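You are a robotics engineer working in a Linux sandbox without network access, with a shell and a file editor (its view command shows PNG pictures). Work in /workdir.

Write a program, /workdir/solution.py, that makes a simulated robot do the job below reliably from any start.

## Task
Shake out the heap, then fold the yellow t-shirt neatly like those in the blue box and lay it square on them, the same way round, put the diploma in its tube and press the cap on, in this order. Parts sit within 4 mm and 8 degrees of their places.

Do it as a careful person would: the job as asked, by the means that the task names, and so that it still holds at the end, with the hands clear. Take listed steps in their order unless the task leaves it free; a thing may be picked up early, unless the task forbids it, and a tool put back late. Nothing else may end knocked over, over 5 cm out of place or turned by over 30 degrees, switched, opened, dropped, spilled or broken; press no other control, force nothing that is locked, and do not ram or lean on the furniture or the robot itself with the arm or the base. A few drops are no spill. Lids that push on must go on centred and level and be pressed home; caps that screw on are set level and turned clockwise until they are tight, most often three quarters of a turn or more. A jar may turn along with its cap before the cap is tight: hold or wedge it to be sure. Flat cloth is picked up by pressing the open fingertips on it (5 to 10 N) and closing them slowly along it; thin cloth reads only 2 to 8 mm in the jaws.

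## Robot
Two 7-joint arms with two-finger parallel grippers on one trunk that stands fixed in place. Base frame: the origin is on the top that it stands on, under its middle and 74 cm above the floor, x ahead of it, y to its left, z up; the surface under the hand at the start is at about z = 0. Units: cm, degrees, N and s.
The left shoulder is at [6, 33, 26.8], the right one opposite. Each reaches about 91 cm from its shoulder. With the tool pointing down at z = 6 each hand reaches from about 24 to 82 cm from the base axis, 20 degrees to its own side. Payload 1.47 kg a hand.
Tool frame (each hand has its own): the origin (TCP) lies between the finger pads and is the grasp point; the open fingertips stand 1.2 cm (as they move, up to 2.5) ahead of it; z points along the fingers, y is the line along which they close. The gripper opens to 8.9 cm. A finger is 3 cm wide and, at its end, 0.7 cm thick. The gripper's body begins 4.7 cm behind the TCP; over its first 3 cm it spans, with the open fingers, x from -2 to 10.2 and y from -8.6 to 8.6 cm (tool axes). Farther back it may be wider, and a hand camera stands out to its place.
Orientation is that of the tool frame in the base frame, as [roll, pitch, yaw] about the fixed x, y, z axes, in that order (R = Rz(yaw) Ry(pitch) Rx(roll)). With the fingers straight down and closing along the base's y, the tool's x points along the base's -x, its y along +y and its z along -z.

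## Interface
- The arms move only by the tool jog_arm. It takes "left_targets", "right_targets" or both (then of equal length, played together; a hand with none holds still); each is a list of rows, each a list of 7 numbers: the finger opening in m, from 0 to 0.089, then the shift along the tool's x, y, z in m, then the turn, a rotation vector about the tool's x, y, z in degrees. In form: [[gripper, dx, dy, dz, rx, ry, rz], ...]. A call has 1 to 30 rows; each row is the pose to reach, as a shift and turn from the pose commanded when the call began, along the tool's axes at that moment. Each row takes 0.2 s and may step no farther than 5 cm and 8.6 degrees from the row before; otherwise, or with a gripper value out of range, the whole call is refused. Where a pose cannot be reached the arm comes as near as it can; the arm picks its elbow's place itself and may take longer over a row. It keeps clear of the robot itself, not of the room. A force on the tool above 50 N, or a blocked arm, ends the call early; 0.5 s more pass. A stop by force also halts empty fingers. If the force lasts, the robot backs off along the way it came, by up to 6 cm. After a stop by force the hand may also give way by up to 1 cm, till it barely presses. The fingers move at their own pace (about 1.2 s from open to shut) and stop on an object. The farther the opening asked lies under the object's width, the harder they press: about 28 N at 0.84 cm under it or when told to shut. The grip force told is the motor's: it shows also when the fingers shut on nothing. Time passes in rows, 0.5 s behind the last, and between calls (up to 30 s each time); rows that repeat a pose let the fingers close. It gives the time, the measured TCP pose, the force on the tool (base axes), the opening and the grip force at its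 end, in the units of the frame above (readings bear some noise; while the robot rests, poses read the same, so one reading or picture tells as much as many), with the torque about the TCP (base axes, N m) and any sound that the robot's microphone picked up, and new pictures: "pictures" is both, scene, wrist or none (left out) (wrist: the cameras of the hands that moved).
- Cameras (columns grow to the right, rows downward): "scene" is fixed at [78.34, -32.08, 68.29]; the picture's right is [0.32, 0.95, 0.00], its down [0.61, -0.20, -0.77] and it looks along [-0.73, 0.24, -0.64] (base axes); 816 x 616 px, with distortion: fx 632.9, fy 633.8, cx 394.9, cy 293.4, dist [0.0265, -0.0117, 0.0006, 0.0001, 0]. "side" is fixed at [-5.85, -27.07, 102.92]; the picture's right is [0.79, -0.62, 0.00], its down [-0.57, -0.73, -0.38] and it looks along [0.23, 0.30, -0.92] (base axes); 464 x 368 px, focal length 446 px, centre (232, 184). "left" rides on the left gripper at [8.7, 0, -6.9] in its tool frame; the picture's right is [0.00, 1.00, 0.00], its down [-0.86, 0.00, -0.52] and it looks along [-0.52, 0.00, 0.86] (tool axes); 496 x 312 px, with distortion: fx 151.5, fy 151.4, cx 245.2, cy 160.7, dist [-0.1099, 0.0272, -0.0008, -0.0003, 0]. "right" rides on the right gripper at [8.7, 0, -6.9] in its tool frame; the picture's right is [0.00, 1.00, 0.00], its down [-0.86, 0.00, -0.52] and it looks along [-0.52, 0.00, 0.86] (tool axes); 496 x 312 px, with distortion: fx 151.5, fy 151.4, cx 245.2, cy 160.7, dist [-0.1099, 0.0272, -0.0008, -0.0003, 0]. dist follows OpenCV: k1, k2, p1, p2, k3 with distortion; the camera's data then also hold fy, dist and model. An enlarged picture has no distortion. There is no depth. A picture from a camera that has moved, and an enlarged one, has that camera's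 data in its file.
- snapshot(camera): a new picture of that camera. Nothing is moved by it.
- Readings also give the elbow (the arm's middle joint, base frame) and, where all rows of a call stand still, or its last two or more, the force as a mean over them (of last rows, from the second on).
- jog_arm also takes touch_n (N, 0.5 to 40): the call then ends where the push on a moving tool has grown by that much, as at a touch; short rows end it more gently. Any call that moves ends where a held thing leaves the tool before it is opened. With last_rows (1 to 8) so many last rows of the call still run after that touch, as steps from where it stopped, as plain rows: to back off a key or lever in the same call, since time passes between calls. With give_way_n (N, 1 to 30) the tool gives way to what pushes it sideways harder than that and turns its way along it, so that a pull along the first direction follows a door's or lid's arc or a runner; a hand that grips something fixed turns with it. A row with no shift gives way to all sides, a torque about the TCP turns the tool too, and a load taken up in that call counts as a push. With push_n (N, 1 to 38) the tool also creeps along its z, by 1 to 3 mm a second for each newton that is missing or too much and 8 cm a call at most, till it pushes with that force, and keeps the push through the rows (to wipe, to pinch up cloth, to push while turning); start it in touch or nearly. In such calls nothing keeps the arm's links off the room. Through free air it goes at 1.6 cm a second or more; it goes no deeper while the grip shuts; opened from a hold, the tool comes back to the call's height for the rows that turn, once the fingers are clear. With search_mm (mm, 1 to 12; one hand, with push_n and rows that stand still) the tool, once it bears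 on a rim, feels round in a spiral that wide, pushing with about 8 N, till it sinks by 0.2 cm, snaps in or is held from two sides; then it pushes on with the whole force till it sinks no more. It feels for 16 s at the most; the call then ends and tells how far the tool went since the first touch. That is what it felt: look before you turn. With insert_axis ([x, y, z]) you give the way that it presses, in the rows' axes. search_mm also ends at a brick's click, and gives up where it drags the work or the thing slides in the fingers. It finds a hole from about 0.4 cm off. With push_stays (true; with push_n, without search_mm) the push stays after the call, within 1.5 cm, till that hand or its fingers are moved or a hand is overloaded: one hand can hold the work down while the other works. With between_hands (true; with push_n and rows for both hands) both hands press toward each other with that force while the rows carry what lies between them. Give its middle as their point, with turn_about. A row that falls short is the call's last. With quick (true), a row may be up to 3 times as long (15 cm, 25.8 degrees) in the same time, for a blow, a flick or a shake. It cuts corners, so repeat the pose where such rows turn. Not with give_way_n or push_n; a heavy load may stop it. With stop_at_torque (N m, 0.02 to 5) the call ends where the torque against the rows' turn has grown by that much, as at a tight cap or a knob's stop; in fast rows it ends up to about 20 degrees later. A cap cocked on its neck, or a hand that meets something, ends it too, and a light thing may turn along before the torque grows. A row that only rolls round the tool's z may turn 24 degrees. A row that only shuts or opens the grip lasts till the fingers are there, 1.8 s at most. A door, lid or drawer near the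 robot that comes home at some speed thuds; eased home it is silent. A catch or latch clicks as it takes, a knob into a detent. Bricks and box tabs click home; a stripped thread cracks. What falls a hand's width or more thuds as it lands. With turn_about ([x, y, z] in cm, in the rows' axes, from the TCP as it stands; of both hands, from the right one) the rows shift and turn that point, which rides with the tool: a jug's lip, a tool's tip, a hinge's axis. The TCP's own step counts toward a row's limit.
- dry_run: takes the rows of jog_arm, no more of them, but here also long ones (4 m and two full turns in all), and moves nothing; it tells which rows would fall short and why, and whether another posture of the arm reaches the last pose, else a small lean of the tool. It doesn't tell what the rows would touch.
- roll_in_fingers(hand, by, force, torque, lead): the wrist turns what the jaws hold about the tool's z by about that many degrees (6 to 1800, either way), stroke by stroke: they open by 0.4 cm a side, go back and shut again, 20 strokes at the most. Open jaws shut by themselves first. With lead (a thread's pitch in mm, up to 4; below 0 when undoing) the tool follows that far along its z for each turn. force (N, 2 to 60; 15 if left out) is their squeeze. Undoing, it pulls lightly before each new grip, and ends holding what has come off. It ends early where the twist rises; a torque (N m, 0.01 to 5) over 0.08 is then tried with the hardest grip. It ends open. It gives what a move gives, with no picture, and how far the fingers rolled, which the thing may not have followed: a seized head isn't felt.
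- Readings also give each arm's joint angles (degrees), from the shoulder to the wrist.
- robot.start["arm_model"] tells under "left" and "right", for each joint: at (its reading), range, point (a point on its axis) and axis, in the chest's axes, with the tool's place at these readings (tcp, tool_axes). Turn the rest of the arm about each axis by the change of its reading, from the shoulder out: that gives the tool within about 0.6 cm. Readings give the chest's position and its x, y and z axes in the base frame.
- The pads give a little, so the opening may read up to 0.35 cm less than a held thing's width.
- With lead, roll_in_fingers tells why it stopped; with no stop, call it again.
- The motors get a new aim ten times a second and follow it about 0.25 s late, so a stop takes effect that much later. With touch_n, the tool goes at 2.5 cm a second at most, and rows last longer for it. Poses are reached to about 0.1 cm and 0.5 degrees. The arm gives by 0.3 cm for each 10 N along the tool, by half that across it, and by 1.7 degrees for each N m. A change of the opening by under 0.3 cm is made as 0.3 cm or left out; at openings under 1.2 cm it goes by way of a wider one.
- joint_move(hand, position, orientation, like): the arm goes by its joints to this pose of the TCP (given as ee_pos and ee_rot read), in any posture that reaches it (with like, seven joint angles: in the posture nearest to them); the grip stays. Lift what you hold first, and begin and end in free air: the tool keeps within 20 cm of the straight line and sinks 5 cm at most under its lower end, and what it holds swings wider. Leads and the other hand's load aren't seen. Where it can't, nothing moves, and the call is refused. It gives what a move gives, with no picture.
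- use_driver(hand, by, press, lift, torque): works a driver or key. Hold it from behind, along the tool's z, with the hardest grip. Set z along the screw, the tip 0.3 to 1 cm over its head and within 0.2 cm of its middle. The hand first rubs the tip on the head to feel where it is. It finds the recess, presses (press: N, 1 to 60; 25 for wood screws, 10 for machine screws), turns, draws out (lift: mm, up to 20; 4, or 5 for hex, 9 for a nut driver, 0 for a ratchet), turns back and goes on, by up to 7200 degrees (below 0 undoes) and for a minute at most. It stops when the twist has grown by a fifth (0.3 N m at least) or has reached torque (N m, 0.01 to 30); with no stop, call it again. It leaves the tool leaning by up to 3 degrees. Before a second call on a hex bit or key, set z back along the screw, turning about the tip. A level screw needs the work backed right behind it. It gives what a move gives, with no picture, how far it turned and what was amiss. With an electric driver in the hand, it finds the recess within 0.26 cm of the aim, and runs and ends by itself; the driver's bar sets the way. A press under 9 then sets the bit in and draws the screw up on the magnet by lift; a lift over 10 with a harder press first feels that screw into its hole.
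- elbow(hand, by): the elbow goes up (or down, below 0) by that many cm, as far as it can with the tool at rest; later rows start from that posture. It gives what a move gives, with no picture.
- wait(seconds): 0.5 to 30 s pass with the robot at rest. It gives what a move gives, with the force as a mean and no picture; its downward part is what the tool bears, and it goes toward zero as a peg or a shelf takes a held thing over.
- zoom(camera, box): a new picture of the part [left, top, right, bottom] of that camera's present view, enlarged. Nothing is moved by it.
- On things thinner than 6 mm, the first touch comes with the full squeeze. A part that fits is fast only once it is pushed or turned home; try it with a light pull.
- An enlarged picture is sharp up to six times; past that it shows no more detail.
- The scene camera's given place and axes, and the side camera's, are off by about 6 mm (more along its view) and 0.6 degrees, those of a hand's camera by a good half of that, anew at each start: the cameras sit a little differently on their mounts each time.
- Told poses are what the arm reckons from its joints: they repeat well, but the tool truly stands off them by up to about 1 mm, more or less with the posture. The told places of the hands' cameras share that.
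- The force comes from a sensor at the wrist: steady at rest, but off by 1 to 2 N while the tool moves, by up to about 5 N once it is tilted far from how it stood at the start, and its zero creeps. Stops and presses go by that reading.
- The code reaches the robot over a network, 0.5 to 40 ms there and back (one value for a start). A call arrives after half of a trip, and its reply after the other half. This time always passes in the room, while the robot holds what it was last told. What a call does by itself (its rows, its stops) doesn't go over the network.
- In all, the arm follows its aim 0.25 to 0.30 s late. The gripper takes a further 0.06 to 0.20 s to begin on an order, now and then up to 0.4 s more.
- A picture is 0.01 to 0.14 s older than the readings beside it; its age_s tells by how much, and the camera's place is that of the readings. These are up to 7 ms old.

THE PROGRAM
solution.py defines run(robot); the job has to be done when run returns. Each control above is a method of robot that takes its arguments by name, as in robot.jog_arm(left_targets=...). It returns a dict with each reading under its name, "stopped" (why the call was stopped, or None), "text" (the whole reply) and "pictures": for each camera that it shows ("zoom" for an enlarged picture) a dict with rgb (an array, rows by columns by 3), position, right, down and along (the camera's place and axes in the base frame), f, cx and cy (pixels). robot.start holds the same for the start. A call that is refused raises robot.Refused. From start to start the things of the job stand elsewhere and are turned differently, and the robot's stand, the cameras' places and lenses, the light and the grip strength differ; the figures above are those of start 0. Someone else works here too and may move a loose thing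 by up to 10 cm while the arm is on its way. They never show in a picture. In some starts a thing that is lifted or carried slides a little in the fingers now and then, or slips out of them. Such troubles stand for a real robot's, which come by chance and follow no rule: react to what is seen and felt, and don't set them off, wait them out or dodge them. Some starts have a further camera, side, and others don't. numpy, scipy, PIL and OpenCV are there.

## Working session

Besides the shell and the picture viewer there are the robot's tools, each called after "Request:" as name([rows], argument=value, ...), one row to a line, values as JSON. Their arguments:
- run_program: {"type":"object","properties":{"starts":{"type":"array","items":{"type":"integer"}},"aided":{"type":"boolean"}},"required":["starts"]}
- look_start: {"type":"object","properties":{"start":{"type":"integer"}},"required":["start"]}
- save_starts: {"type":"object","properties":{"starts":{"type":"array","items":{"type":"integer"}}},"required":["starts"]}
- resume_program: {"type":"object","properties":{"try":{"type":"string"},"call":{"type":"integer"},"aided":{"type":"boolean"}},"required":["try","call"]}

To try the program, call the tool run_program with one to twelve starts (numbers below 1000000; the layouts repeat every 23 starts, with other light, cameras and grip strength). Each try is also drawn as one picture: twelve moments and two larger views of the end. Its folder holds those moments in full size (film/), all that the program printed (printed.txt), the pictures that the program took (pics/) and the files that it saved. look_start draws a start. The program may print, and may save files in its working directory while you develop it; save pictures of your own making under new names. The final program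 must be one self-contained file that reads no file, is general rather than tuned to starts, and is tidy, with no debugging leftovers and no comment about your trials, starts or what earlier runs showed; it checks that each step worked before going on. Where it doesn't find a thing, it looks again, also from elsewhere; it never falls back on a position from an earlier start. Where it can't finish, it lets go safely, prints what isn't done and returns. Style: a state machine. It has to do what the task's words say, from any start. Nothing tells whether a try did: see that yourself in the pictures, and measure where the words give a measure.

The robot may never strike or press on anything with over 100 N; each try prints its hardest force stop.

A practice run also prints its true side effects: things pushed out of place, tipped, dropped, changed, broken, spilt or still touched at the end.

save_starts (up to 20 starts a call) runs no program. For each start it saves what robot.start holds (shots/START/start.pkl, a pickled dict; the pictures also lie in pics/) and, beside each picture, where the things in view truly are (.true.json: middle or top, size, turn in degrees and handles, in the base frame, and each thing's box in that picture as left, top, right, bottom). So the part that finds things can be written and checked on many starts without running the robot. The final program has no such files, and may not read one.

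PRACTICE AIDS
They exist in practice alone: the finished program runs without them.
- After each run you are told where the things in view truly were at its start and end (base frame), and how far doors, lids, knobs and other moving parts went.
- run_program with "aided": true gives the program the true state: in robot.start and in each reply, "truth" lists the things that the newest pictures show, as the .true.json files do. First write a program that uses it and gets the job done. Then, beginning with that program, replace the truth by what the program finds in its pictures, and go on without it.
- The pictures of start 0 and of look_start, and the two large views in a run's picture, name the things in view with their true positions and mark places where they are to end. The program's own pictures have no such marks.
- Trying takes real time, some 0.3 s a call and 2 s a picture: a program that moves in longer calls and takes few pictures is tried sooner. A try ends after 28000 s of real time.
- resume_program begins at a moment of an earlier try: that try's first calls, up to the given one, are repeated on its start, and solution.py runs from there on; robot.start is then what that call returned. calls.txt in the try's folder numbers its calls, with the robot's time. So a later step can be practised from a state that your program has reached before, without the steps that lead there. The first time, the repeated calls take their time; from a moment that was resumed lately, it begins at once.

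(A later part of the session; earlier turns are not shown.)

```bash
cd /workdir && cat src/c_see.py src/c_shirt.py
```

```text
# ---------------------------------------------------------------- pictures

def project(picture, points):
    """The pixels at which a picture shows points of the base frame."""
    x, y, z = ((points - picture["position"]) @ picture[axis] for axis in ("right", "down", "along"))
    x, y = x / np.maximum(z, 0.1), y / np.maximum(z, 0.1)
    k1, k2, p1, p2, k3 = np.zeros(5) if picture.get("dist") is None else picture["dist"]
    r = x * x + y * y
    gain = 1 + r * (k1 + r * (k2 + r * k3))
    x, y = x * gain + 2 * p1 * x * y + p2 * (r + 2 * x * x), y * gain + p1 * (r + 2 * y * y) + 2 * p2 * x * y
    return np.stack([x * picture["f"] + picture["cx"], y * picture.get("fy", picture["f"]) + picture["cy"]], -1)


def table_colour(picture):
    """The colour of the table top, which fills most of a picture from above."""
    rgb = cv2.blur(picture["rgb"], (5, 5))[::4, ::4].reshape(-1, 3).astype(float)
    grey = rgb[rgb.min(1) > 0.65 * rgb.max(1)]
    return np.median(grey[grey.sum(1) > np.percentile(grey.sum(1), 35)], axis=0)


class Chart:
    """A picture redrawn as a map of a level plane, with the table's colour as white."""

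    def __init__(self, picture, white, middle, reach, scale=5):
        self.camera, self.scale, self.z = np.array(picture["position"], float), scale, middle[2]
        self.origin = np.array(middle[:2]) - reach
        self.grid = self.place(np.moveaxis(np.indices((int(2 * reach * scale) + 1,) * 2), 0, -1))
        pixels = project(picture, self.grid).astype(np.float32)
        self.rgb = cv2.remap(cv2.GaussianBlur((picture["rgb"] / white).astype(np.float32), (0, 0), 0.8),
                             pixels, None, cv2.INTER_LINEAR, borderMode=cv2.BORDER_REPLICATE)
        self.seen = ((pixels >= 0) & (pixels < picture["rgb"].shape[1::-1])).all(-1)
        r, g, b = np.moveaxis(self.rgb + 0.01, -1, 0)
        warm = self.seen & (g > 0.66 * r) & (r > 0.14)
        self.yellow = warm & (g < r) & (b / g < 0.9 * g / r - 0.14)
        self.brown = warm & (g < 0.85 * r) & (b < 0.76 * g) & ~self.yellow
        self.red = self.seen & (g < 0.62 * r) & (b > 0.6 * g) & (b < 0.75 * r) & (r > 0.25)
        self.blue = self.seen & (r < 0.7 * b) & (g < 0.9 * b) & (b > 0.1)
        self.green = self.seen & (g > 1.08 * r) & (g > 1.18 * b) & (g > 0.2)

    def place(self, index):
        xy = np.asarray(index) / self.scale + self.origin
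        return np.concatenate([xy, np.full(xy.shape[:-1] + (1,), self.z)], -1)

    def index(self, points):
        return (np.asarray(points)[..., :2] - self.origin) * self.scale

    def sample(self, field, points):
        index = np.moveaxis(self.index(np.atleast_2d(points)), -1, 0)
        return ndimage.map_coordinates(field.astype(np.float32, copy=False), index, order=1, mode="nearest")

    def raised(self, points, z):
        """Where what is drawn at the points truly is, if it lies at height z."""
        return self.camera + (points - self.camera) * (self.camera[2] - z) / (self.camera[2] - points[..., 2:])

    def area(self, mask):
        return mask.sum() / self.scale ** 2

    def morph(self, mask, operation, size):
        kernel = cv2.getStructuringElement(cv2.MORPH_ELLIPSE, (int(size * self.scale) | 1,) * 2)
        return cv2.morphologyEx(mask.astype(np.uint8), operation, kernel) > 0

    def blobs(self, mask, least):
        """The connected parts of a mask that cover at least so many square cm, largest first."""
        labels, _ = ndimage.label(mask)
        sizes = np.bincount(labels.ravel())[1:] / self.scale ** 2
        return [labels == i + 1 for i in np.argsort(-sizes) if sizes[i] >= least]

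    def outside(self, mask):
        """For each cell, how far it lies outside the mask (below zero inside)."""
        inner, outer = (cv2.distanceTransform(m.astype(np.uint8), cv2.DIST_L2, 5) for m in (mask, ~mask))
        return (outer - inner + mask - 0.5) / self.scale

    def outline(self, mask):
        contours, _ = cv2.findContours(mask.astype(np.uint8), cv2.RETR_EXTERNAL, cv2.CHAIN_APPROX_NONE)
        return self.place(max(contours, key=len)[:, 0, ::-1])

    def cloth(self):
        """The yellow garments in view, largest first."""
        mask = ndimage.binary_fill_holes(self.morph(self.morph(self.yellow, cv2.MORPH_OPEN, 0.6), cv2.MORPH_CLOSE, 1.0))
        return self.blobs(self.morph(mask, cv2.MORPH_OPEN, 1.0), 60)

    def rims(self, radius):
        """Centres of round edges of about a radius, clearest first; the side away from the camera counts most."""
        logs = cv2.GaussianBlur(np.log(self.rgb + 0.25), (0, 0), 0.04 * self.scale)
        gx, gy = (np.gradient(logs, axis=axis) for axis in (0, 1))
        strength = np.sqrt((gx * gx + gy * gy).sum(-1))
        weight = self.seen / (strength + 1e-6) / (strength + 0.08)
        cos, sin = weight * (gx * gx - gy * gy).sum(-1), weight * 2 * (gx * gy).sum(-1)
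        span = int(1.3 * radius * self.scale)
        x, y = np.mgrid[-span:span + 1, -span:span + 1] / self.scale
        bearing = np.arctan2(y, x)
        far = 0.3 + (np.cos(bearing - np.radians(azimuth(self.grid.mean((0, 1)) - self.camera))) > -0.1)
        scores = []
        for size in radius * np.array([0.96, 1, 1.04]):
            ring = far * np.exp(-((np.hypot(x, y) - size) * self.scale) ** 2)
            ring = ring / ring.sum() * np.exp(2j * bearing)
            scores.append(cv2.filter2D(cos, -1, ring.real) + cv2.filter2D(sin, -1, ring.imag))
        score = np.max(scores, axis=0)
        peaks = np.argwhere((score > 0.28) & (score == ndimage.maximum_filter(score, span)))
        return self.place(peaks[np.argsort(-score[tuple(peaks.T)])])

    def near(self, point, radius):
        return np.hypot(*np.moveaxis(self.grid[..., :2] - point[:2], -1, 0)) < radius


# ---------------------------------------------------------------- the round things

@dataclass(frozen=True)
class Round:
    name: str
    top: float
    rim: float
    width: float


TUBE = Round("tube", 16.3, 1.87, 4.2)
DIPLOMA = Round("diploma", 15.4, 1.27, 2.7)
CAP = Round("cap", 2.5, 2.15, 4.4)


def find_round(chart, thing):
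    """The centre of the thing's top in a chart of that height, or None."""
    for centre in chart.rims(thing.rim)[:12]:
        inside = chart.near(centre, 0.7 * thing.rim)
        colour = np.median(chart.rgb[inside], axis=0)
        if thing is TUBE:
            fits = colour[0] < 0.45 and 1.5 < chart.area(chart.blue & chart.near(centre, 7)) < 40
        elif thing is DIPLOMA:
            rim = np.percentile(chart.rgb[chart.near(centre, 1.1 * thing.rim) & ~inside], 75, axis=0)
            fits = rim.min() > max(0.45, 0.62 * rim.max()) and 0.6 * colour.max() < colour.min() < 0.75 * rim.min()
        else:
            fits = chart.yellow[inside].mean() > 0.8 and chart.area(chart.yellow & chart.near(centre, 4)) < 27
        if fits:
            return centre
    return None


# ---------------------------------------------------------------- the shirt

# Half the outline of the shirt lying flat, from the middle of the hem to the nape: (across, up) in cm.
HALF_OUTLINE = np.array([(0, 0), (15.3, 0), (15.6, 23.5), (20, 27.5), (14.2, 36.3), (4.8, 39.6), (3, 38.3), (0, 37.9)])
HEM, ARMPIT, CUFF, SHOULDER, COLLAR = HALF_OUTLINE[1:6]


@dataclass
class Frame:
    """A place on the table with a direction: up points from a shirt's hem to its collar."""
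    origin: np.ndarray
    angle: float

    @property
    def up(self):
        return heading(self.angle)

    @property
    def across(self):
        return heading(self.angle - 90)

    def __call__(self, across, up, z=0.0):
        return at(self.origin, z) + np.multiply.outer(across, self.across) + np.multiply.outer(up, self.up)

    def local(self, points):
        return (points - self.origin) @ self.across, (points - self.origin) @ self.up


def outline_samples():
    """Points all round the flat shirt's outline, with the outward direction at each."""
    points, normals = [], []
    for a, b in itertools.pairwise(HALF_OUTLINE):
        count = int(norm(b - a) / 1.6) + 1
        points += [a + (b - a) * (i + 0.5) / count for i in range(count)]
        normals += [np.array([b[1] - a[1], a[0] - b[0]]) / norm(b - a)] * count
    return tuple(np.r_[v, np.array(v) * [-1, 1]] for v in (points, normals))


OUTLINE, OUTWARD = outline_samples()
SLEEVES = np.abs(OUTLINE[:, 0]) > ARMPIT[0]
WHOLE = np.where(SLEEVES, 0.25, 1.0)
TOP_END = WHOLE * (OUTLINE[:, 1] > CUFF[1])
HEM_END = WHOLE * (OUTLINE[:, 1] < 9)


def fit_shirt(chart, mask, weights, angles=range(0, 360, 6)):
    """Lays the weighted part of the flat outline on a silhouette: its frame and mean misfit (cm)."""
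    field = chart.outside(mask).astype(np.float32)
    used = weights > 0
    depth = np.repeat([0.0, -2.5], used.sum())
    probes = (np.tile(OUTLINE[used], (2, 1)) + depth[:, None] * np.tile(OUTWARD[used], (2, 1))) @ [1, 1j]
    weight = np.r_[weights[used], weights[used]] / weights.sum()

    def errors(origin, angle):
        spots = np.asarray(origin)[..., None] + probes * np.exp(1j * np.radians(angle - 90))
        found = chart.sample(field, np.stack([spots.real, spots.imag], -1))
        return np.where(depth < 0, np.maximum(0, found + 0.7), found)

    edge = chart.outline(mask)[::chart.scale, :2] @ [1, 1j]
    tries = []
    for angle, anchor in itertools.product(angles, OUTLINE[weights == 1][[0, -1]] @ [1, 1j]):
        origins = edge - anchor * np.exp(1j * np.radians(angle - 90))
        misfit = np.minimum(np.abs(errors(origins, angle)), 3) @ weight
        tries.append((misfit.min(), origins[misfit.argmin()], angle))
    fits = []
    for _, origin, angle in sorted(tries, key=lambda t: t[0])[:4]:
        x = least_squares(lambda x: errors(x[0] + 1j * x[1], x[2]) * np.sqrt(weight / weight.max()),
                          [origin.real, origin.imag, angle + 720], loss="cauchy", f_scale=0.7,
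                          x_scale=[1, 1, 3], diff_step=1e-3, max_nfev=20).x
        fits.append((Frame(at(x, 0), wrap(x[2])), float(np.minimum(np.abs(errors(x[0] + 1j * x[1], x[2])), 3) @ weight)))
    return min(fits, key=lambda fit: fit[1])


def edge_grip(chart, mask, near, depth):
    """The spot so deep inside the silhouette from its edge point nearest to a place, and the way in."""
    edge = chart.outline(mask)
    point = edge[np.linalg.norm(edge - near, axis=1).argmin()]
    inward = azimuth(chart.grid[mask & chart.near(point, 3.5)].mean(0) - point)
    return at(point + depth * heading(inward), 0), inward


def far_ends(chart, mask):
    """Pairs of pointed ends of a crumpled silhouette, the farthest apart first."""
    edge = chart.outline(mask)
    blunt = chart.sample(cv2.GaussianBlur(mask.astype(np.float32), (0, 0), 1.8 * chart.scale), edge)
    ends = np.flatnonzero(blunt == ndimage.minimum_filter1d(blunt, 4 * chart.scale, mode="wrap"))
    pairs = sorted(itertools.combinations(ends, 2), key=lambda p: 20 * blunt[list(p)].sum() - norm(edge[p[0]] - edge[p[1]]))
    return [(edge[a], edge[b]) for a, b in pairs]


def fit_box(chart, mask, angle=None):
    """A folded garment's middle and long direction (the one nearest to angle), width and length."""
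    edge = chart.outline(mask)
    step = (np.roll(edge, 4 * chart.scale, axis=0) - edge)[:, :2] @ [1, 1j]
    square = np.degrees(np.angle((step ** 4).sum())) / 4
    for _ in range(3):
        off = (np.degrees(np.angle(step)) - square + 45) % 90 - 45
        square += np.average(off, weights=np.exp(-(off / 12) ** 2))
    if angle is None:
        angle = max(square, square + 90, key=lambda a: np.ptp(edge @ heading(a)))
    frame = Frame(np.zeros(3), angle + (square - angle + 45) % 90 - 45)
    across, up = frame.local(chart.grid[mask])
    sides = np.percentile(across, [5, 95])
    ends = np.percentile(up, [0.3, 99.7])
    return Frame(frame(sides.mean(), ends.mean()), frame.angle), np.ptp(sides) / 0.9, np.ptp(ends) + 0.4
```

```bash
cd /workdir && cat src/d_job.py src/dev.py src/dev2.py fake2.py
```

```text
# ---------------------------------------------------------------- the job

# Places that belong to the robot: the camera's lookout between the arms, the left hand's rest,
# and the gap between the right arm's foot and the camera post.
LOOKOUT = np.array([24.0, -4.0, 51.0])
REST = np.array([44.0, 22.0, 28.0])
GATE = np.array([4.0, -14.0, 33.0])
PILE_TOP = 4.6
FEET = [((0, 0), 5.0), ((6, 33), 9.5), ((6, -33), 9.5)]


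def closing_along(direction):
    return direction + 90, direction - 90


def first_that_works(plan, options):
    for option in options:
        try:
            return plan(option)
        except Trouble:
            pass
    raise Trouble("no clear way for the arms")


class Job:
    def __init__(self, robot):
        self.robot = robot
        self.hands = Hands(robot)
        self.white = None
        self.found = {}
        self.clutter = np.zeros((0, 4))
        self.site = self.pile = self.size = self.shirt = self.chart = self.mask = None

    # ------------------------------------------------------------ looking

    def through_gate(self, place):
        if (self.hands.tip("right")[0] < -6) == (place[0] < -6):
            return []
        return [{"right": Goal(GATE, sides=(100,), play=30)}]

    def enlarge(self, middle, reach):
        picture = self.robot.snapshot(camera="right")["pictures"]["right"]
        self.peek()  # DEV
        size = np.array(picture["rgb"].shape[1::-1])
        pixels = project(picture, np.array([middle + reach * heading(a) for a in range(0, 360, 20)]))
        half = size * min(1.0, (np.ptp(pixels, axis=0) / size).max()) / 2
        centre = np.clip((pixels.min(0) + pixels.max(0)) / 2, half, size - half)
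        return self.robot.zoom(camera="right", box=np.r_[centre - half, centre + half].astype(int).tolist())["pictures"]["zoom"]

    def rise(self):
        """Takes low hands up and out from their own arms' feet."""
        legs = {}
        for hand in HANDS:
            tip = self.hands.tip(hand)
            if tip[2] < 12:
                out = heading(azimuth(tip - self.hands.arms[hand].base))
                legs[hand] = Goal(at(tip, 13), tilt=15 * out, play=20)
        return [legs] if legs else []

    def look(self, camera, reach, sides, tilt=22, z=0.0):
        """An enlarged picture of what lies under the right hand's camera at a place."""
        def plan(option):
            side, high = option
            R = lean(side + 180, tilt) @ upright(side)
            leg = {"right": Goal(camera - R @ CAMERA_IN_TOOL + FINGERTIP * R[:, 2], OPEN, (side,),
                                 tilt=-tilt * heading(side), give=0)}
            if norm(self.hands.tip("left") - REST) > 3:
                leg["left"] = Goal(REST, sides=(-90, -30, 30))
            up = [{h: Goal(at(self.hands.tip(h), max(22, self.hands.tip(h)[2]))) for h in leg}] * high
            return self.hands.plan(*self.rise(), *up, *self.through_gate(camera), leg)

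        self.hands.move(*first_that_works(plan, itertools.product(sides, (0, 1))))
        return self.enlarge(at(camera, z), reach)

    def see_shirt(self, camera=LOOKOUT, reach=27, z=0.6):
        """Looks for the shirt from a place, then from others."""
        for place, span in [(camera, reach), (LOOKOUT, 34), (LOOKOUT + [10, -14, 0], 34), (LOOKOUT + [6, 14, 0], 34)]:
            self.chart = Chart(self.look(place, span, (90, 60), 15), self.white, at(place, z), span + 8)
            loose = [mask for mask in self.chart.cloth() if self.chart.grid[mask][:, 0].mean() > -5]
            if loose:
                self.mask = loose[0]
                return
        raise Trouble("the shirt is not in sight")

    def mind_things(self, *ignored):
        """Tells the planner what stands on the table."""
        stacks = [(*top[:2], z, thing.width / 2 + (0.9 if z < 4 else 0.4))
                  for thing, top in self.found.items() if thing not in ignored
                  for z in np.arange(thing.top - 1.3, 0, -2.5)]
        self.hands.things = np.r_[self.clutter, np.reshape(stacks, (-1, 4))]

    def find_round_things(self, near, things):
        for shift in [(-7, 0), (-9, 9), (-5, -9), (3, 0)]:
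            picture = self.look(at(near[:2] + shift, 44), 22, (20, 60, -20))
            for thing in things:
                top = find_round(Chart(picture, self.white, at(near, thing.top), 22, 8), thing)
                if top is not None:
                    self.found[thing] = top
                    things = [t for t in things if t is not thing]
            self.mind_things()
            if not things:
                return
        raise Trouble(f"the {things[0].name} is not in sight")

    def find_pile(self, near):
        """Measures the folded shirt on top in the blue box; its star lies nearer the fold than the collar."""
        for shift in [(0, 0), (0, -8), (-6, 6), (-8, -6)]:
            camera = at(near[:2] + shift, 42)
            chart = Chart(self.look(camera, 23, (150, 180, 120), z=PILE_TOP), self.white, at(camera, PILE_TOP), 28, 6)
            for mask in chart.cloth():
                around = chart.morph(mask, cv2.MORPH_DILATE, 3) & ~mask
                if chart.blue[around].mean() > 0.4 and chart.seen[around].all() and (chart.red & mask).any():
                    pile, *size = fit_box(chart, mask)
                    pile.angle = wrap(pile.angle + 180 * (pile.local(chart.grid[chart.red & mask].mean(0))[1] > 0))
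                    return pile, np.array(size)
        raise Trouble("the pile of shirts is not in sight")

    def choose_site(self, low_things):
        """Where the shirt can lie flat, collar to the left, farthest from everything else."""
        spots = np.array([(*p, r) for p, r in FEET] + [(*p[:2], r) for p, r in low_things]
                         + [(*top[:2], thing.width / 2 + 1.2) for thing, top in self.found.items()])
        best = []
        for angle in range(60, 121, 3):
            frame = Frame(np.zeros(3), angle)
            origins = np.array([(x, y, 0.0) for x in np.arange(16, 34, 0.7) for y in range(-10, 11)]) - 20 * frame.up
            across, up = frame.local(spots * [1, 1, 0] - origins[:, None])
            body = np.maximum(np.abs(across) - ARMPIT[0], np.maximum(-up, up - COLLAR[1] + 0.2 * np.abs(across)))
            room = np.minimum(body, np.hypot(np.abs(across) - 15, up - 29.5) - 6) - spots[:, 2]
            score = -np.log(np.exp(-room / 0.8).sum(1))
            best.append((score.max(), angle, origins[score.argmax()]))
        _, angle, origin = max(best, key=lambda b: b[0])
        return Frame(origin, angle)

    # ------------------------------------------------------------ handling cloth

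    def pinch(self, choices, legs_after, opening=4.0, push=6.0):
        """Pinches the cloth at the first choice ({hand: (spot, camera sides, lean)}) that the arms can go on from."""
        def plan(option):
            high, grips = option
            return self.hands.plan(
                {h: Goal(at(p, high), opening, sides, play=15, tilt=tilt) for h, (p, sides, tilt) in grips.items()},
                {h: Goal(p + 0.4 * UP, play=15, tilt=tilt, level=0.5) for h, (p, sides, tilt) in grips.items()},
                *legs_after({h: grip[0] for h, grip in grips.items()}))

        above, down, *way = first_that_works(plan, [(high, grips) for grips in choices for high in (13, 21)])
        self.hands.move(above, down)
        self.hands.grip(down, 0, before=3, push_n=push)
        if min(self.hands.width(h) for h in down) < 0.1:
            raise Trouble("the fingers missed the cloth")
        return way

    def hold_up(self, grips, height, longest, later=()):
        """Lifts the shirt by two spots ((spot, way in) each) and draws it taut; gives the span."""
        site = self.site
        grips = sorted(grips, key=lambda grip: -grip[0] @ site.up)

        def lift(spots):
            line = spots["left"] - spots["right"]
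            spin, half = wrap(site.angle - azimuth(line)), np.clip(norm(line) / 2 - 1, 10, 15)
            return [{h: Goal(at(p + 0.25 * (site(6, 18) - sum(spots.values()) / 2), 16), 0, spin=spin / 3, play=40)
                     for h, p in spots.items()},
                    {h: Goal(site(6, 17 + s * half, height), spin=2 * spin / 3, play=40) for h, s in zip(HANDS, (1, -1))},
                    *later]

        choices = [{h: (p, closing_along(way + off), (0, 0)) for h, (p, way) in zip(hands, grips)}
                   for off in (0, 90) for hands in (HANDS, HANDS[::-1])]
        self.hands.move(*self.pinch(choices, lift)[:2])
        self.hands.go({h: Goal(site(6, 17 + s * longest / 2, height), play=20, tilt=self.hands.pose(h)[4:6], give=12)
                       for h, s in zip(HANDS, (1, -1))}, pace=1, touch_n=2.0)
        return norm(self.hands.tip("left") - self.hands.tip("right"))

    def shake(self, strokes):
        slack = {h: self.hands.pose(h) - np.r_[s * self.site.up, 0, 0, 0, 0] for h, s in zip(HANDS, (1, -1))}
        self.hands.play({h: [pose + np.r_[lift * UP, 0, 0, 0, 0] for lift in (7, 7, 0, 0) * strokes]
                         for h, pose in slack.items()}, quick=True)

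    def drag_down(self, path):
        """Lays the hanging shirt toward the robot along (across, height, span) and lets go."""
        self.hands.go(*({h: Goal(self.site(across, 18 + s * span / 2, z), play=40) for h, s in zip(HANDS, (1, -1))}
                        for across, z, span in path), pace=3)
        self.hands.grip(HANDS, 4.0)

    def fold_over(self, grips, ends, height, opening):
        """Pinches an edge at the grips ({hand: spot}) and turns it over to the ends."""
        way = heading(azimuth(sum(ends[h] - grips[h] for h in grips)))

        def arc(spots):
            legs = [{h: Goal(at(p + share * (ends[h] - p), height + rise * norm(ends[h] - p)), 0, play=20, tilt=tilt * way, give=25)
                     for h, p in spots.items()}
                    for share, rise, tilt in ((0.2, 0.27, 0), (0.55, 0.37, 15), (0.88, 0.2, 28), (1, 0, 35))]
            return legs + [{h: Goal(goal.tip + 1.5 * way + 3.5 * UP, 2.5, play=20, tilt=25 * way, give=25)
                            for h, goal in legs[-1].items()}]

        choices = [{h: (p, sum((closing_along(azimuth(way) + off) for off in offs), ()), (0, 0)) for h, p in grips.items()}
                   for offs in ((0,), (0, 90))]
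        *over, away = self.pinch(choices, arc, opening)
        self.hands.move(*over, pace=2)
        self.spy()  # DEV
        self.hands.grip(grips, 2.5)
        self.hands.move(away, pace=1.5)

    def corner(self, toward, depth):
        """The spot just inside the silhouette's farthest corner in a direction."""
        edge = self.chart.outline(self.mask)
        return edge_grip(self.chart, self.mask, edge[(edge @ toward).argmax()], depth)

    def face_up(self):
        return self.chart.area((self.chart.red | self.chart.blue) & self.mask) > 1.0

    # ------------------------------------------------------------ states

    def survey(self):
        self.hands.repose("left", np.r_[REST, -30, 0, 0, OPEN])
        self.hands.repose("right", np.array([30, -20, 32, 30, 0, 0, OPEN]))
        picture = self.look(LOOKOUT, 32, (90,), 15)
        self.white = table_colour(picture)
        chart = Chart(picture, self.white, at(LOOKOUT, 0.6), 42, 4)
        boards = chart.blobs(chart.morph(chart.brown & chart.near(LOOKOUT, 33), cv2.MORPH_OPEN, 1.6), 40)
        green = chart.morph(chart.green, cv2.MORPH_OPEN, 0.8)
        towel = chart.grid[::6, ::6][chart.morph(green, cv2.MORPH_CLOSE, 12)[::6, ::6]]
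        self.clutter = np.array([(*p[:2], -1, 4.0) for p in towel[::4]]).reshape(-1, 4)
        self.find_round_things(chart.grid[boards[0]].mean(0) if boards else LOOKOUT + [15, 0, 0], [TUBE, DIPLOMA, CAP])
        self.site = self.choose_site([(p, 0.5) for p in towel] + [(p, -4) for b in boards[:1] for p in chart.outline(b)[::8]])
        self.pile, self.size = self.find_pile(at(GATE, 0) - [28, 0, 0])
        print("   site", self.site, self.pile, self.size, self.found.values())  # DEV
        return self.shake_out

    def shake_out(self):
        self.see_shirt()
        grips = [edge_grip(self.chart, self.mask, end, 2.2) for end in far_ends(self.chart, self.mask)[0]]
        self.show("heap", [g[0] for g in grips])  # DEV
        span = self.hold_up(grips, 38, 48)
        self.shake(2)
        self.drag_down([(8, 29, span - 2), (7, 24, span - 2), (1, 20, span - 3), (-7, 9, span - 8)])
        return self.hang_by_hem

    def hang_by_hem(self):
        self.see_shirt()
        grips = [self.corner(self.site.across + 0.7 * s * self.site.up, 1.7) for s in (1, -1)]
        self.show("hem", [g[0] for g in grips], HEM_END)  # DEV
        span = self.hold_up(grips, 44, 36)
        self.shake(1)
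        self.drag_down([(12, 41, span - 1), (12, 35, span - 1), (6, 32, span - 1), (-7, 19, span - 2), (-7, 8, span - 2)])
        return self.spread

    def spread(self):
        self.see_shirt()
        site = self.site
        top, _ = fit_shirt(self.chart, self.mask, TOP_END, site.angle - 90 + np.arange(-42, 43, 6))
        grips = [edge_grip(self.chart, self.mask, top(s * V("shoulder"), 37.2), 1.3) for s in (1, -1)]
        self.show("top", [g[0] for g in grips], TOP_END)  # DEV
        spin = -90 if self.face_up() else 90

        def legs(half):
            path = [(15, 42, 1, 0), (9, 42, 2, 0), (-2, 39, 3, 10), (-2, 33, 3, 15), (4, 29, 3, 20),
                    (18, 16, 3, 25), (32, 3, 3, 30), (35.5, 1.2, 3, 30), (37, 5, 3, 25)]
            return [{h: Goal(site(0, up, z) + s * half * heading(site.angle + spin * third / 3),
                             spin=spin / 3 * (i < 3), play=30, tilt=tilt * site.up) for h, s in zip(HANDS, (1, -1))}
                    for i, (up, z, third, tilt) in enumerate(path)]

        span = self.hold_up(grips, 42, 32, legs(V("shoulder"))[:3])
        self.spy()  # DEV
        *lay, away = self.hands.plan(*legs(span / 2 - 0.5))
        self.hands.move(*lay[:3], pace=3)
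        self.hands.move(*lay[3:], pace=2.5)
        self.hands.grip(HANDS, 3.0)
        self.hands.move(away, pace=1.5)
        return self.fold_sides

    def fold_sides(self):
        self.see_shirt()
        self.shirt, _ = fit_shirt(self.chart, self.mask, WHOLE)
        shirt, line = self.shirt, self.size[0] / 2 + 0.5
        for side in (1, -1):
            across, up = shirt.local(self.chart.outline(self.mask))
            hem = shirt.local(self.corner(side * shirt.across - shirt.up, 0)[0])[1] + 2.0
            grips, ends = {}, {}
            for hand, level, spare in (("right", hem, V("hem_spare")), ("left", V("sleeve"), 3.5)):
                edge = (side * across)[np.abs(up - level) < 1].max() - 0.8
                grips[hand], ends[hand] = shirt(side * edge, level), shirt(side * (2 * line - edge + spare), level)
            self.show("side", [*grips.values(), *ends.values()], WHOLE)  # DEV
            self.fold_over(grips, ends, 1.0, V("side_open"))
            self.see_shirt()
        return self.fold_up

    def fold_up(self):
        strip, width, length = fit_box(self.chart, self.mask, self.shirt.angle)
        start, line = 1.3 - length / 2, length / 2 - self.size[1] - 0.7
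        places = {"right": 0.0} if V("hands") == 1 else {"right": -5.5, "left": 5.5}
        grips = {h: strip(across, start, 0.5) for h, across in places.items()}
        ends = {h: strip(across, 2 * line - start - 2.5) for h, across in places.items()}
        self.show(f"strip {width:.1f}x{length:.1f}", [*grips.values(), *ends.values()])  # DEV
        self.fold_over(grips, ends, 2.5, 5.0)
        return self.stack

    def stack(self):
        self.see_shirt(self.shirt(0, 28, 42), 19, 2.0)
        packet, width, length = fit_box(self.chart, self.mask, self.shirt.angle)
        out = V("out")
        half = (width if out % 180 else length) / 2
        here, there = Frame(packet.origin, packet.angle + out), Frame(self.pile.origin, self.pile.angle + out)
        grip, hang, lead, tilt = here(0, half - V("bite")), 2 * half - 2.5, V("lead"), V("tilt")
        self.show(f"packet {width:.1f}x{length:.1f}", [grip])  # DEV
        spin = wrap(there.angle - here.angle - 120) + 120
        end = half - 2.5

        def carry(_):
            return [{"right": goal} for goal in (
                Goal(here(0, half - 4, 0.5 * hang), 0, tilt=15 * here.up, give=20),
                Goal(here(0, half - 10, hang + 4), play=20),
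                Goal(at(LOOKOUT, GATE[2]), spin=0.2 * spin, play=20),
                Goal(GATE, spin=0.3 * spin, play=20),
                Goal(there(0, 0, PILE_TOP + hang + 6), spin=0.5 * spin, play=20),
                Goal(there(0, end - hang - lead, PILE_TOP + hang + 2), play=10),
                Goal(there(0, end - hang - lead + 3, PILE_TOP + hang - 3), tilt=0.3 * tilt * there.up, give=20),
                Goal(there(0, end - 0.5 * (hang + lead), PILE_TOP + 0.45 * hang + 0.5), tilt=0.7 * tilt * there.up, give=20),
                Goal(there(0, end, PILE_TOP + 1), tilt=tilt * there.up, give=20),
                Goal(there(0, end + 4, PILE_TOP + 4), 4, tilt=tilt * there.up, give=20))]

        *way, away = self.pinch([{"right": (grip, closing_along(here.angle), (0, 0))}], carry, 2 * V("bite") + 2, 7)
        self.spy()  # DEV
        self.hands.move(*way[:2], pace=2.5)
        self.spy()  # DEV
        self.hands.move(*way[2:6], pace=3)
        self.spy()  # DEV
        self.hands.move(*way[6:], pace=1.5)
        self.spy()  # DEV
        self.hands.grip(["right"], 4.0)
        self.hands.move(away, pace=1.2)
        top, size = self.find_pile(self.pile.origin)
        print("   RESULT", np.round([*self.pile.local(top.origin), wrap(top.angle - self.pile.angle), *size], 1))  # DEV
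        self.spy()  # DEV
        return None


def run(robot):
    job = Job(robot)
    state = job.survey
    while state:
        state = state()

import time,traceback
_T0=time.time()
_MODEL={'arm_model': {'left': {'at': [34.95, 1.85, 11.2, 85.61, -0.34, 92.53, -133.79], 'range': [[-175.0, 175.0], [-116.0, 118.0], [-175.0, 175.0], [-3.0, 181.0], [-175.0, 175.0], [-95.0, 178.0], [-175.0, 175.0]], 'point': [[6.0, 33.0, 0.0], [6.0, 33.0, 0.0], [6.78, 32.46, 29.29], [10.41, 28.67, 29.12], [33.92, 4.3, 38.4], [33.92, 4.3, 38.4], [39.19, -1.19, 28.71]], 'axis': [[0.0, 0.0, -1.0], [0.5728, 0.8197, 0.0], [-0.0265, 0.0185, -0.9995], [0.721, 0.6929, -0.0063], [-0.6924, 0.7201, -0.045], [0.7208, 0.6931, -0.0003], [-0.0003, 0.0008, 1.0]], 'slides': [False, False, False, False, False, False, False], 'tcp': [39.2, -1.2, 13.73], 'tool_axes': [[-1.0, -0.0015, -0.0003], [-0.0015, 1.0, -0.0008], [0.0003, -0.0008, -1.0]]}, 'right': {'at': [67.57, -58.76, -34.83, 127.6, -30.16, 103.83, -140.16], 'range': [[-175.0, 175.0], [-116.0, 118.0], [-175.0, 175.0], [-3.0, 181.0], [-175.0, 175.0], [-95.0, 178.0], [-175.0, 175.0]], 'point': [[6.0, -33.0, 0.0], [6.0, -33.0, 0.0], [-3.56, -56.16, 15.2], [0.07, -55.23, 18.88], [26.88, -37.97, 33.6], [26.88, -37.97, 33.6], [32.72, -33.1, 23.9]], 'axis': [[0.0, 0.0, 1.0], [-0.9244, 0.3815, 0.0], [-0.3262, -0.7903, 0.5186], [-0.6458, 0.587, 0.4883], [0.746, 0.6214, 0.2396], [-0.6401, 0.7683, 0.0007], [0.0001, 0.0009, -1.0]], 'slides': [False, False, False, False, False, False, False], 'tcp': [32.72, -33.09, 8.92], 'tool_axes': [[-1.0, 0.0006, -0.0001], [0.0006, 1.0, 0.0009], [0.0001, 0.0009, -1.0]]}}, 'chest position': [-0.01, 0.08, 26.81], 'chest axes': [[1.0, 0.0001, 0.0], [-0.0001, 1.0, 0.0], [0.0, 0.0, 1.0]]}
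def _note(s,hands):
    l=s.last
    def one(h):
        p=s.pose(h)
        return f"{h[0]}:{np.round(p[:3],1).tolist()} {np.round(p[3:6]).astype(int).tolist()} F{l[h+'_force']} w{l[h+'_width']:.2f}".replace(', ',',')+(f' MISS{norm(hands[h][:3]-p[:3]):.1f}' if isinstance(hands,dict) and not l['stopped'] and norm(hands[h][:3]-p[:3])>.7 else '')
    f=[x.name for x in traceback.extract_stack()[:-1] if x.name not in('play','move','go','grip','repose')][-1]
    print(f"[{l['clock']:.1f}|{time.time()-_T0:.0f}] {f}",*[one(h) for h in hands],getattr(s,'info',''),(l['stopped'] or '').replace('the force on the tool changed by as much as was asked','touch').split(';')[0][:120],l.get('extra',''));s.info=''
Hands.note=_note
_init=Hands.__init__
def _init2(s,robot):
    if 'arm_model' not in robot.start:
        print('resumed',list(robot.start));st=dict(_MODEL);st.update(robot.start if 'left_ee_pos' in robot.start else robot.wait(seconds=.5));robot.start=st
    _init(s,robot)
    for h in HANDS:
        if s.last[h+'_grasp_force']>3 or s.opening[h]<1.2: s.opening[h]=0.0
Hands.__init__=_init2
def truth(robot,cam):
    r=robot.snapshot(camera=cam)
    for t in r.get('truth',[]):
        if t['name']=='yellow t-shirt': print('   truth',{k:v for k,v in t.items() if k not in('name','box')})
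    return r
VAR={'shoulder':[12,13.5],'hem_spare':[0.5],'sleeve':[29,31.5,34],'side_open':[3.5],'hands':[1,1,1,2,2,2],
 'out':[180,180,180,180,180,180,180,180,90,90,-90,180],'bite':[2,2,3,3],'lead':[3,6],'tilt':[45]}
ORDER=[0,1,2,4,5,6,7,9,12,13,15,16]
_K=[0]
def V(n): return VAR[n][_K[0]%len(VAR[n])]
_N=[0]
def _show(s,tag,pts=(),W=None):
    c=s.chart;k=1.5;o=np.ascontiguousarray(cv2.resize(np.clip(c.rgb*170,0,255).astype(np.uint8)*c.seen[...,None],None,fx=k,fy=k))
    px=lambda P:np.round(c.index(P)[...,::-1]*k).astype(np.int32)
    if W is not None:
        f,e=fit_shirt(c,s.mask,W);tag+=f' {e:.2f}'
        for m in(1,-1): cv2.polylines(o,[px(f(*(HALF_OUTLINE*[m,1]).T))],False,(0,0,255),1)
    for i,p in enumerate(pts): cv2.circle(o,tuple(px(p).tolist()),3,(255,0,255) if i<2 else (0,255,255),-1)
    o=np.ascontiguousarray(o[::-1,::-1,::-1]);_N[0]+=1;print('   SHOW',tag,round(c.area(s.mask)),'up' if s.face_up() else 'down')
    m=int(7*c.scale*k);o=np.ascontiguousarray(o[m:-m,m:-m])
    cv2.putText(o,tag,(4,o.shape[0]-8),0,.6,(0,0,0),2);cv2.imwrite(f'dbg_{_N[0]:02d}_{tag.split()[0]}.png',o)
Job.show=_show
Job.peek=lambda s:None
def _spy(s):
    s.robot.snapshot(camera='scene');s.robot.snapshot(camera='right')
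Job.spy=_spy
_run=run
def run(robot):
    k=which(robot);_K[0]=ORDER.index(k) if k in ORDER else 0
    print('VAR',k,{n:V(n) for n in VAR})
    snap=robot.snapshot
    def snapshot(camera):
        r=snap(camera=camera)
        for t in r.get('truth',[]):
            if t['name']=='yellow t-shirt' and camera=='right': print('   truth',*[str(t[n]).replace(' ','') for n in('lies_open','top_z','own_corners','neck','corners')])
        return r
    robot.snapshot=snapshot
    try: _run(robot)
    except Exception as e:
        print('EXC',repr(e),[(x.name,x.lineno) for x in traceback.extract_tb(e.__traceback__)][2:]);_print(repr(e)[:150])
# offline stand-in with drawn pictures; usage: fake2.py start [flip]
import sys,pickle,builtins,numpy as np,cv2,os,traceback
src=open('fake.py').read().split('for k in sys.argv')[0];exec(src)
os.makedirs('/tmp/f',exist_ok=True);os.chdir('/tmp/f');sys.path.insert(0,'/workdir')
from mont import loadpic
import glob
F=G['Frame'];H=G['HALF_OUTLINE'];FULL=np.r_[H,H[::-1]*[-1,1]]
J=G['Job']
def survey(s):
    s.hands.repose("left",np.r_[G['REST'],-30,0,0,8.9]);s.hands.repose("right",np.array([30,-20,32,30,0,0,8.9]))
    return real_survey(s)
real_survey=J.survey
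class F2(Fake):
    def __init__(s,k,d):
        Fake.__init__(s,k);s.Z=[loadpic(f) for f in sorted(glob.glob(f'/workdir/runs/010_start{d}/pics/*zoom.png'))];s.n=0
    def snapshot(s,camera): return {'pictures':{camera:None}}
    def reply(s,extra=''):
        d=Fake.reply(s,extra)
        for h in s.a: d[h+'_width']=max(.3,d[h+'_width'])
        return d
    def jog_arm(s,**kw):
        G['THINGS']=job[0].hands.things
        if kw.get('touch_n') and 'left_targets' in kw:
            for h in('left','right'): kw[h+'_targets']=kw[h+'_targets'][:max(1,len(kw[h+'_targets'])-5)]
        return Fake.jog_arm(s,**kw)
job=[0]
def enlarge(s,middle,reach):
    r=s.robot;names=[x.name for x in traceback.extract_stack()]
    if middle[0]<-6: return r.Z[1]
    if 'find_round_things' in names: return r.Z[2]
    if 'survey' in names: return r.Z[0]
    r.n+=1
    if r.n==1: return r.Z[0]
    S=F(s.site.origin+np.r_[rng.normal(0,.7,2),0],s.site.angle+rng.normal(0,2));rect=lambda a,b,c,d:np.array([(a,c),(b,c),(b,d),(a,d)],float)
    if r.n==2: P=S(*rect(-8,7,3,33).T)
    if r.n==3: f=F(S(-28.5,18),S.angle-90);P=f(FULL[:,0],np.maximum(FULL[:,1],19))
    if r.n==4: P=S(*FULL.T)
    if r.n==5: P=S(np.minimum(FULL[:,0],9),FULL[:,1])
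    if r.n==6: P=S(np.clip(FULL[:,0],-9,9),FULL[:,1])
    if r.n>=7: P=S(np.clip(FULL[:,0],-9,9),np.maximum(FULL[:,1],17.6))
    p=dict(position=np.array([22,0,100.]),right=np.array([0,-1.,0]),down=np.array([-1.,0,0]),along=np.array([0,0,-1.]),f=600,cx=300,cy=300,rgb=np.full((600,600,3),s.white,np.uint8))
    cv2.fillPoly(p['rgb'],[G['project'](p,P).astype(np.int32)],(s.white*[1,.82,.35]).tolist())
    if r.n==3 and flip: cv2.circle(p['rgb'],tuple(G['project'](p,f(0,28)).astype(int).tolist()),12,(s.white*[1,.3,.3]).tolist(),-1)
    return p
J.enlarge=enlarge
i0=J.__init__
def init(s,r): i0(s,r);job[0]=s
J.__init__=init
for a in sys.argv[1:]:
    k=int(a.rstrip('f'));flip=a.endswith('f');rng=np.random.default_rng(k)
    builtins.print('---',a);G['run'](F2(k,[0,1,2,3,6,8,10,11,13,14,17,21][k%12]))
```

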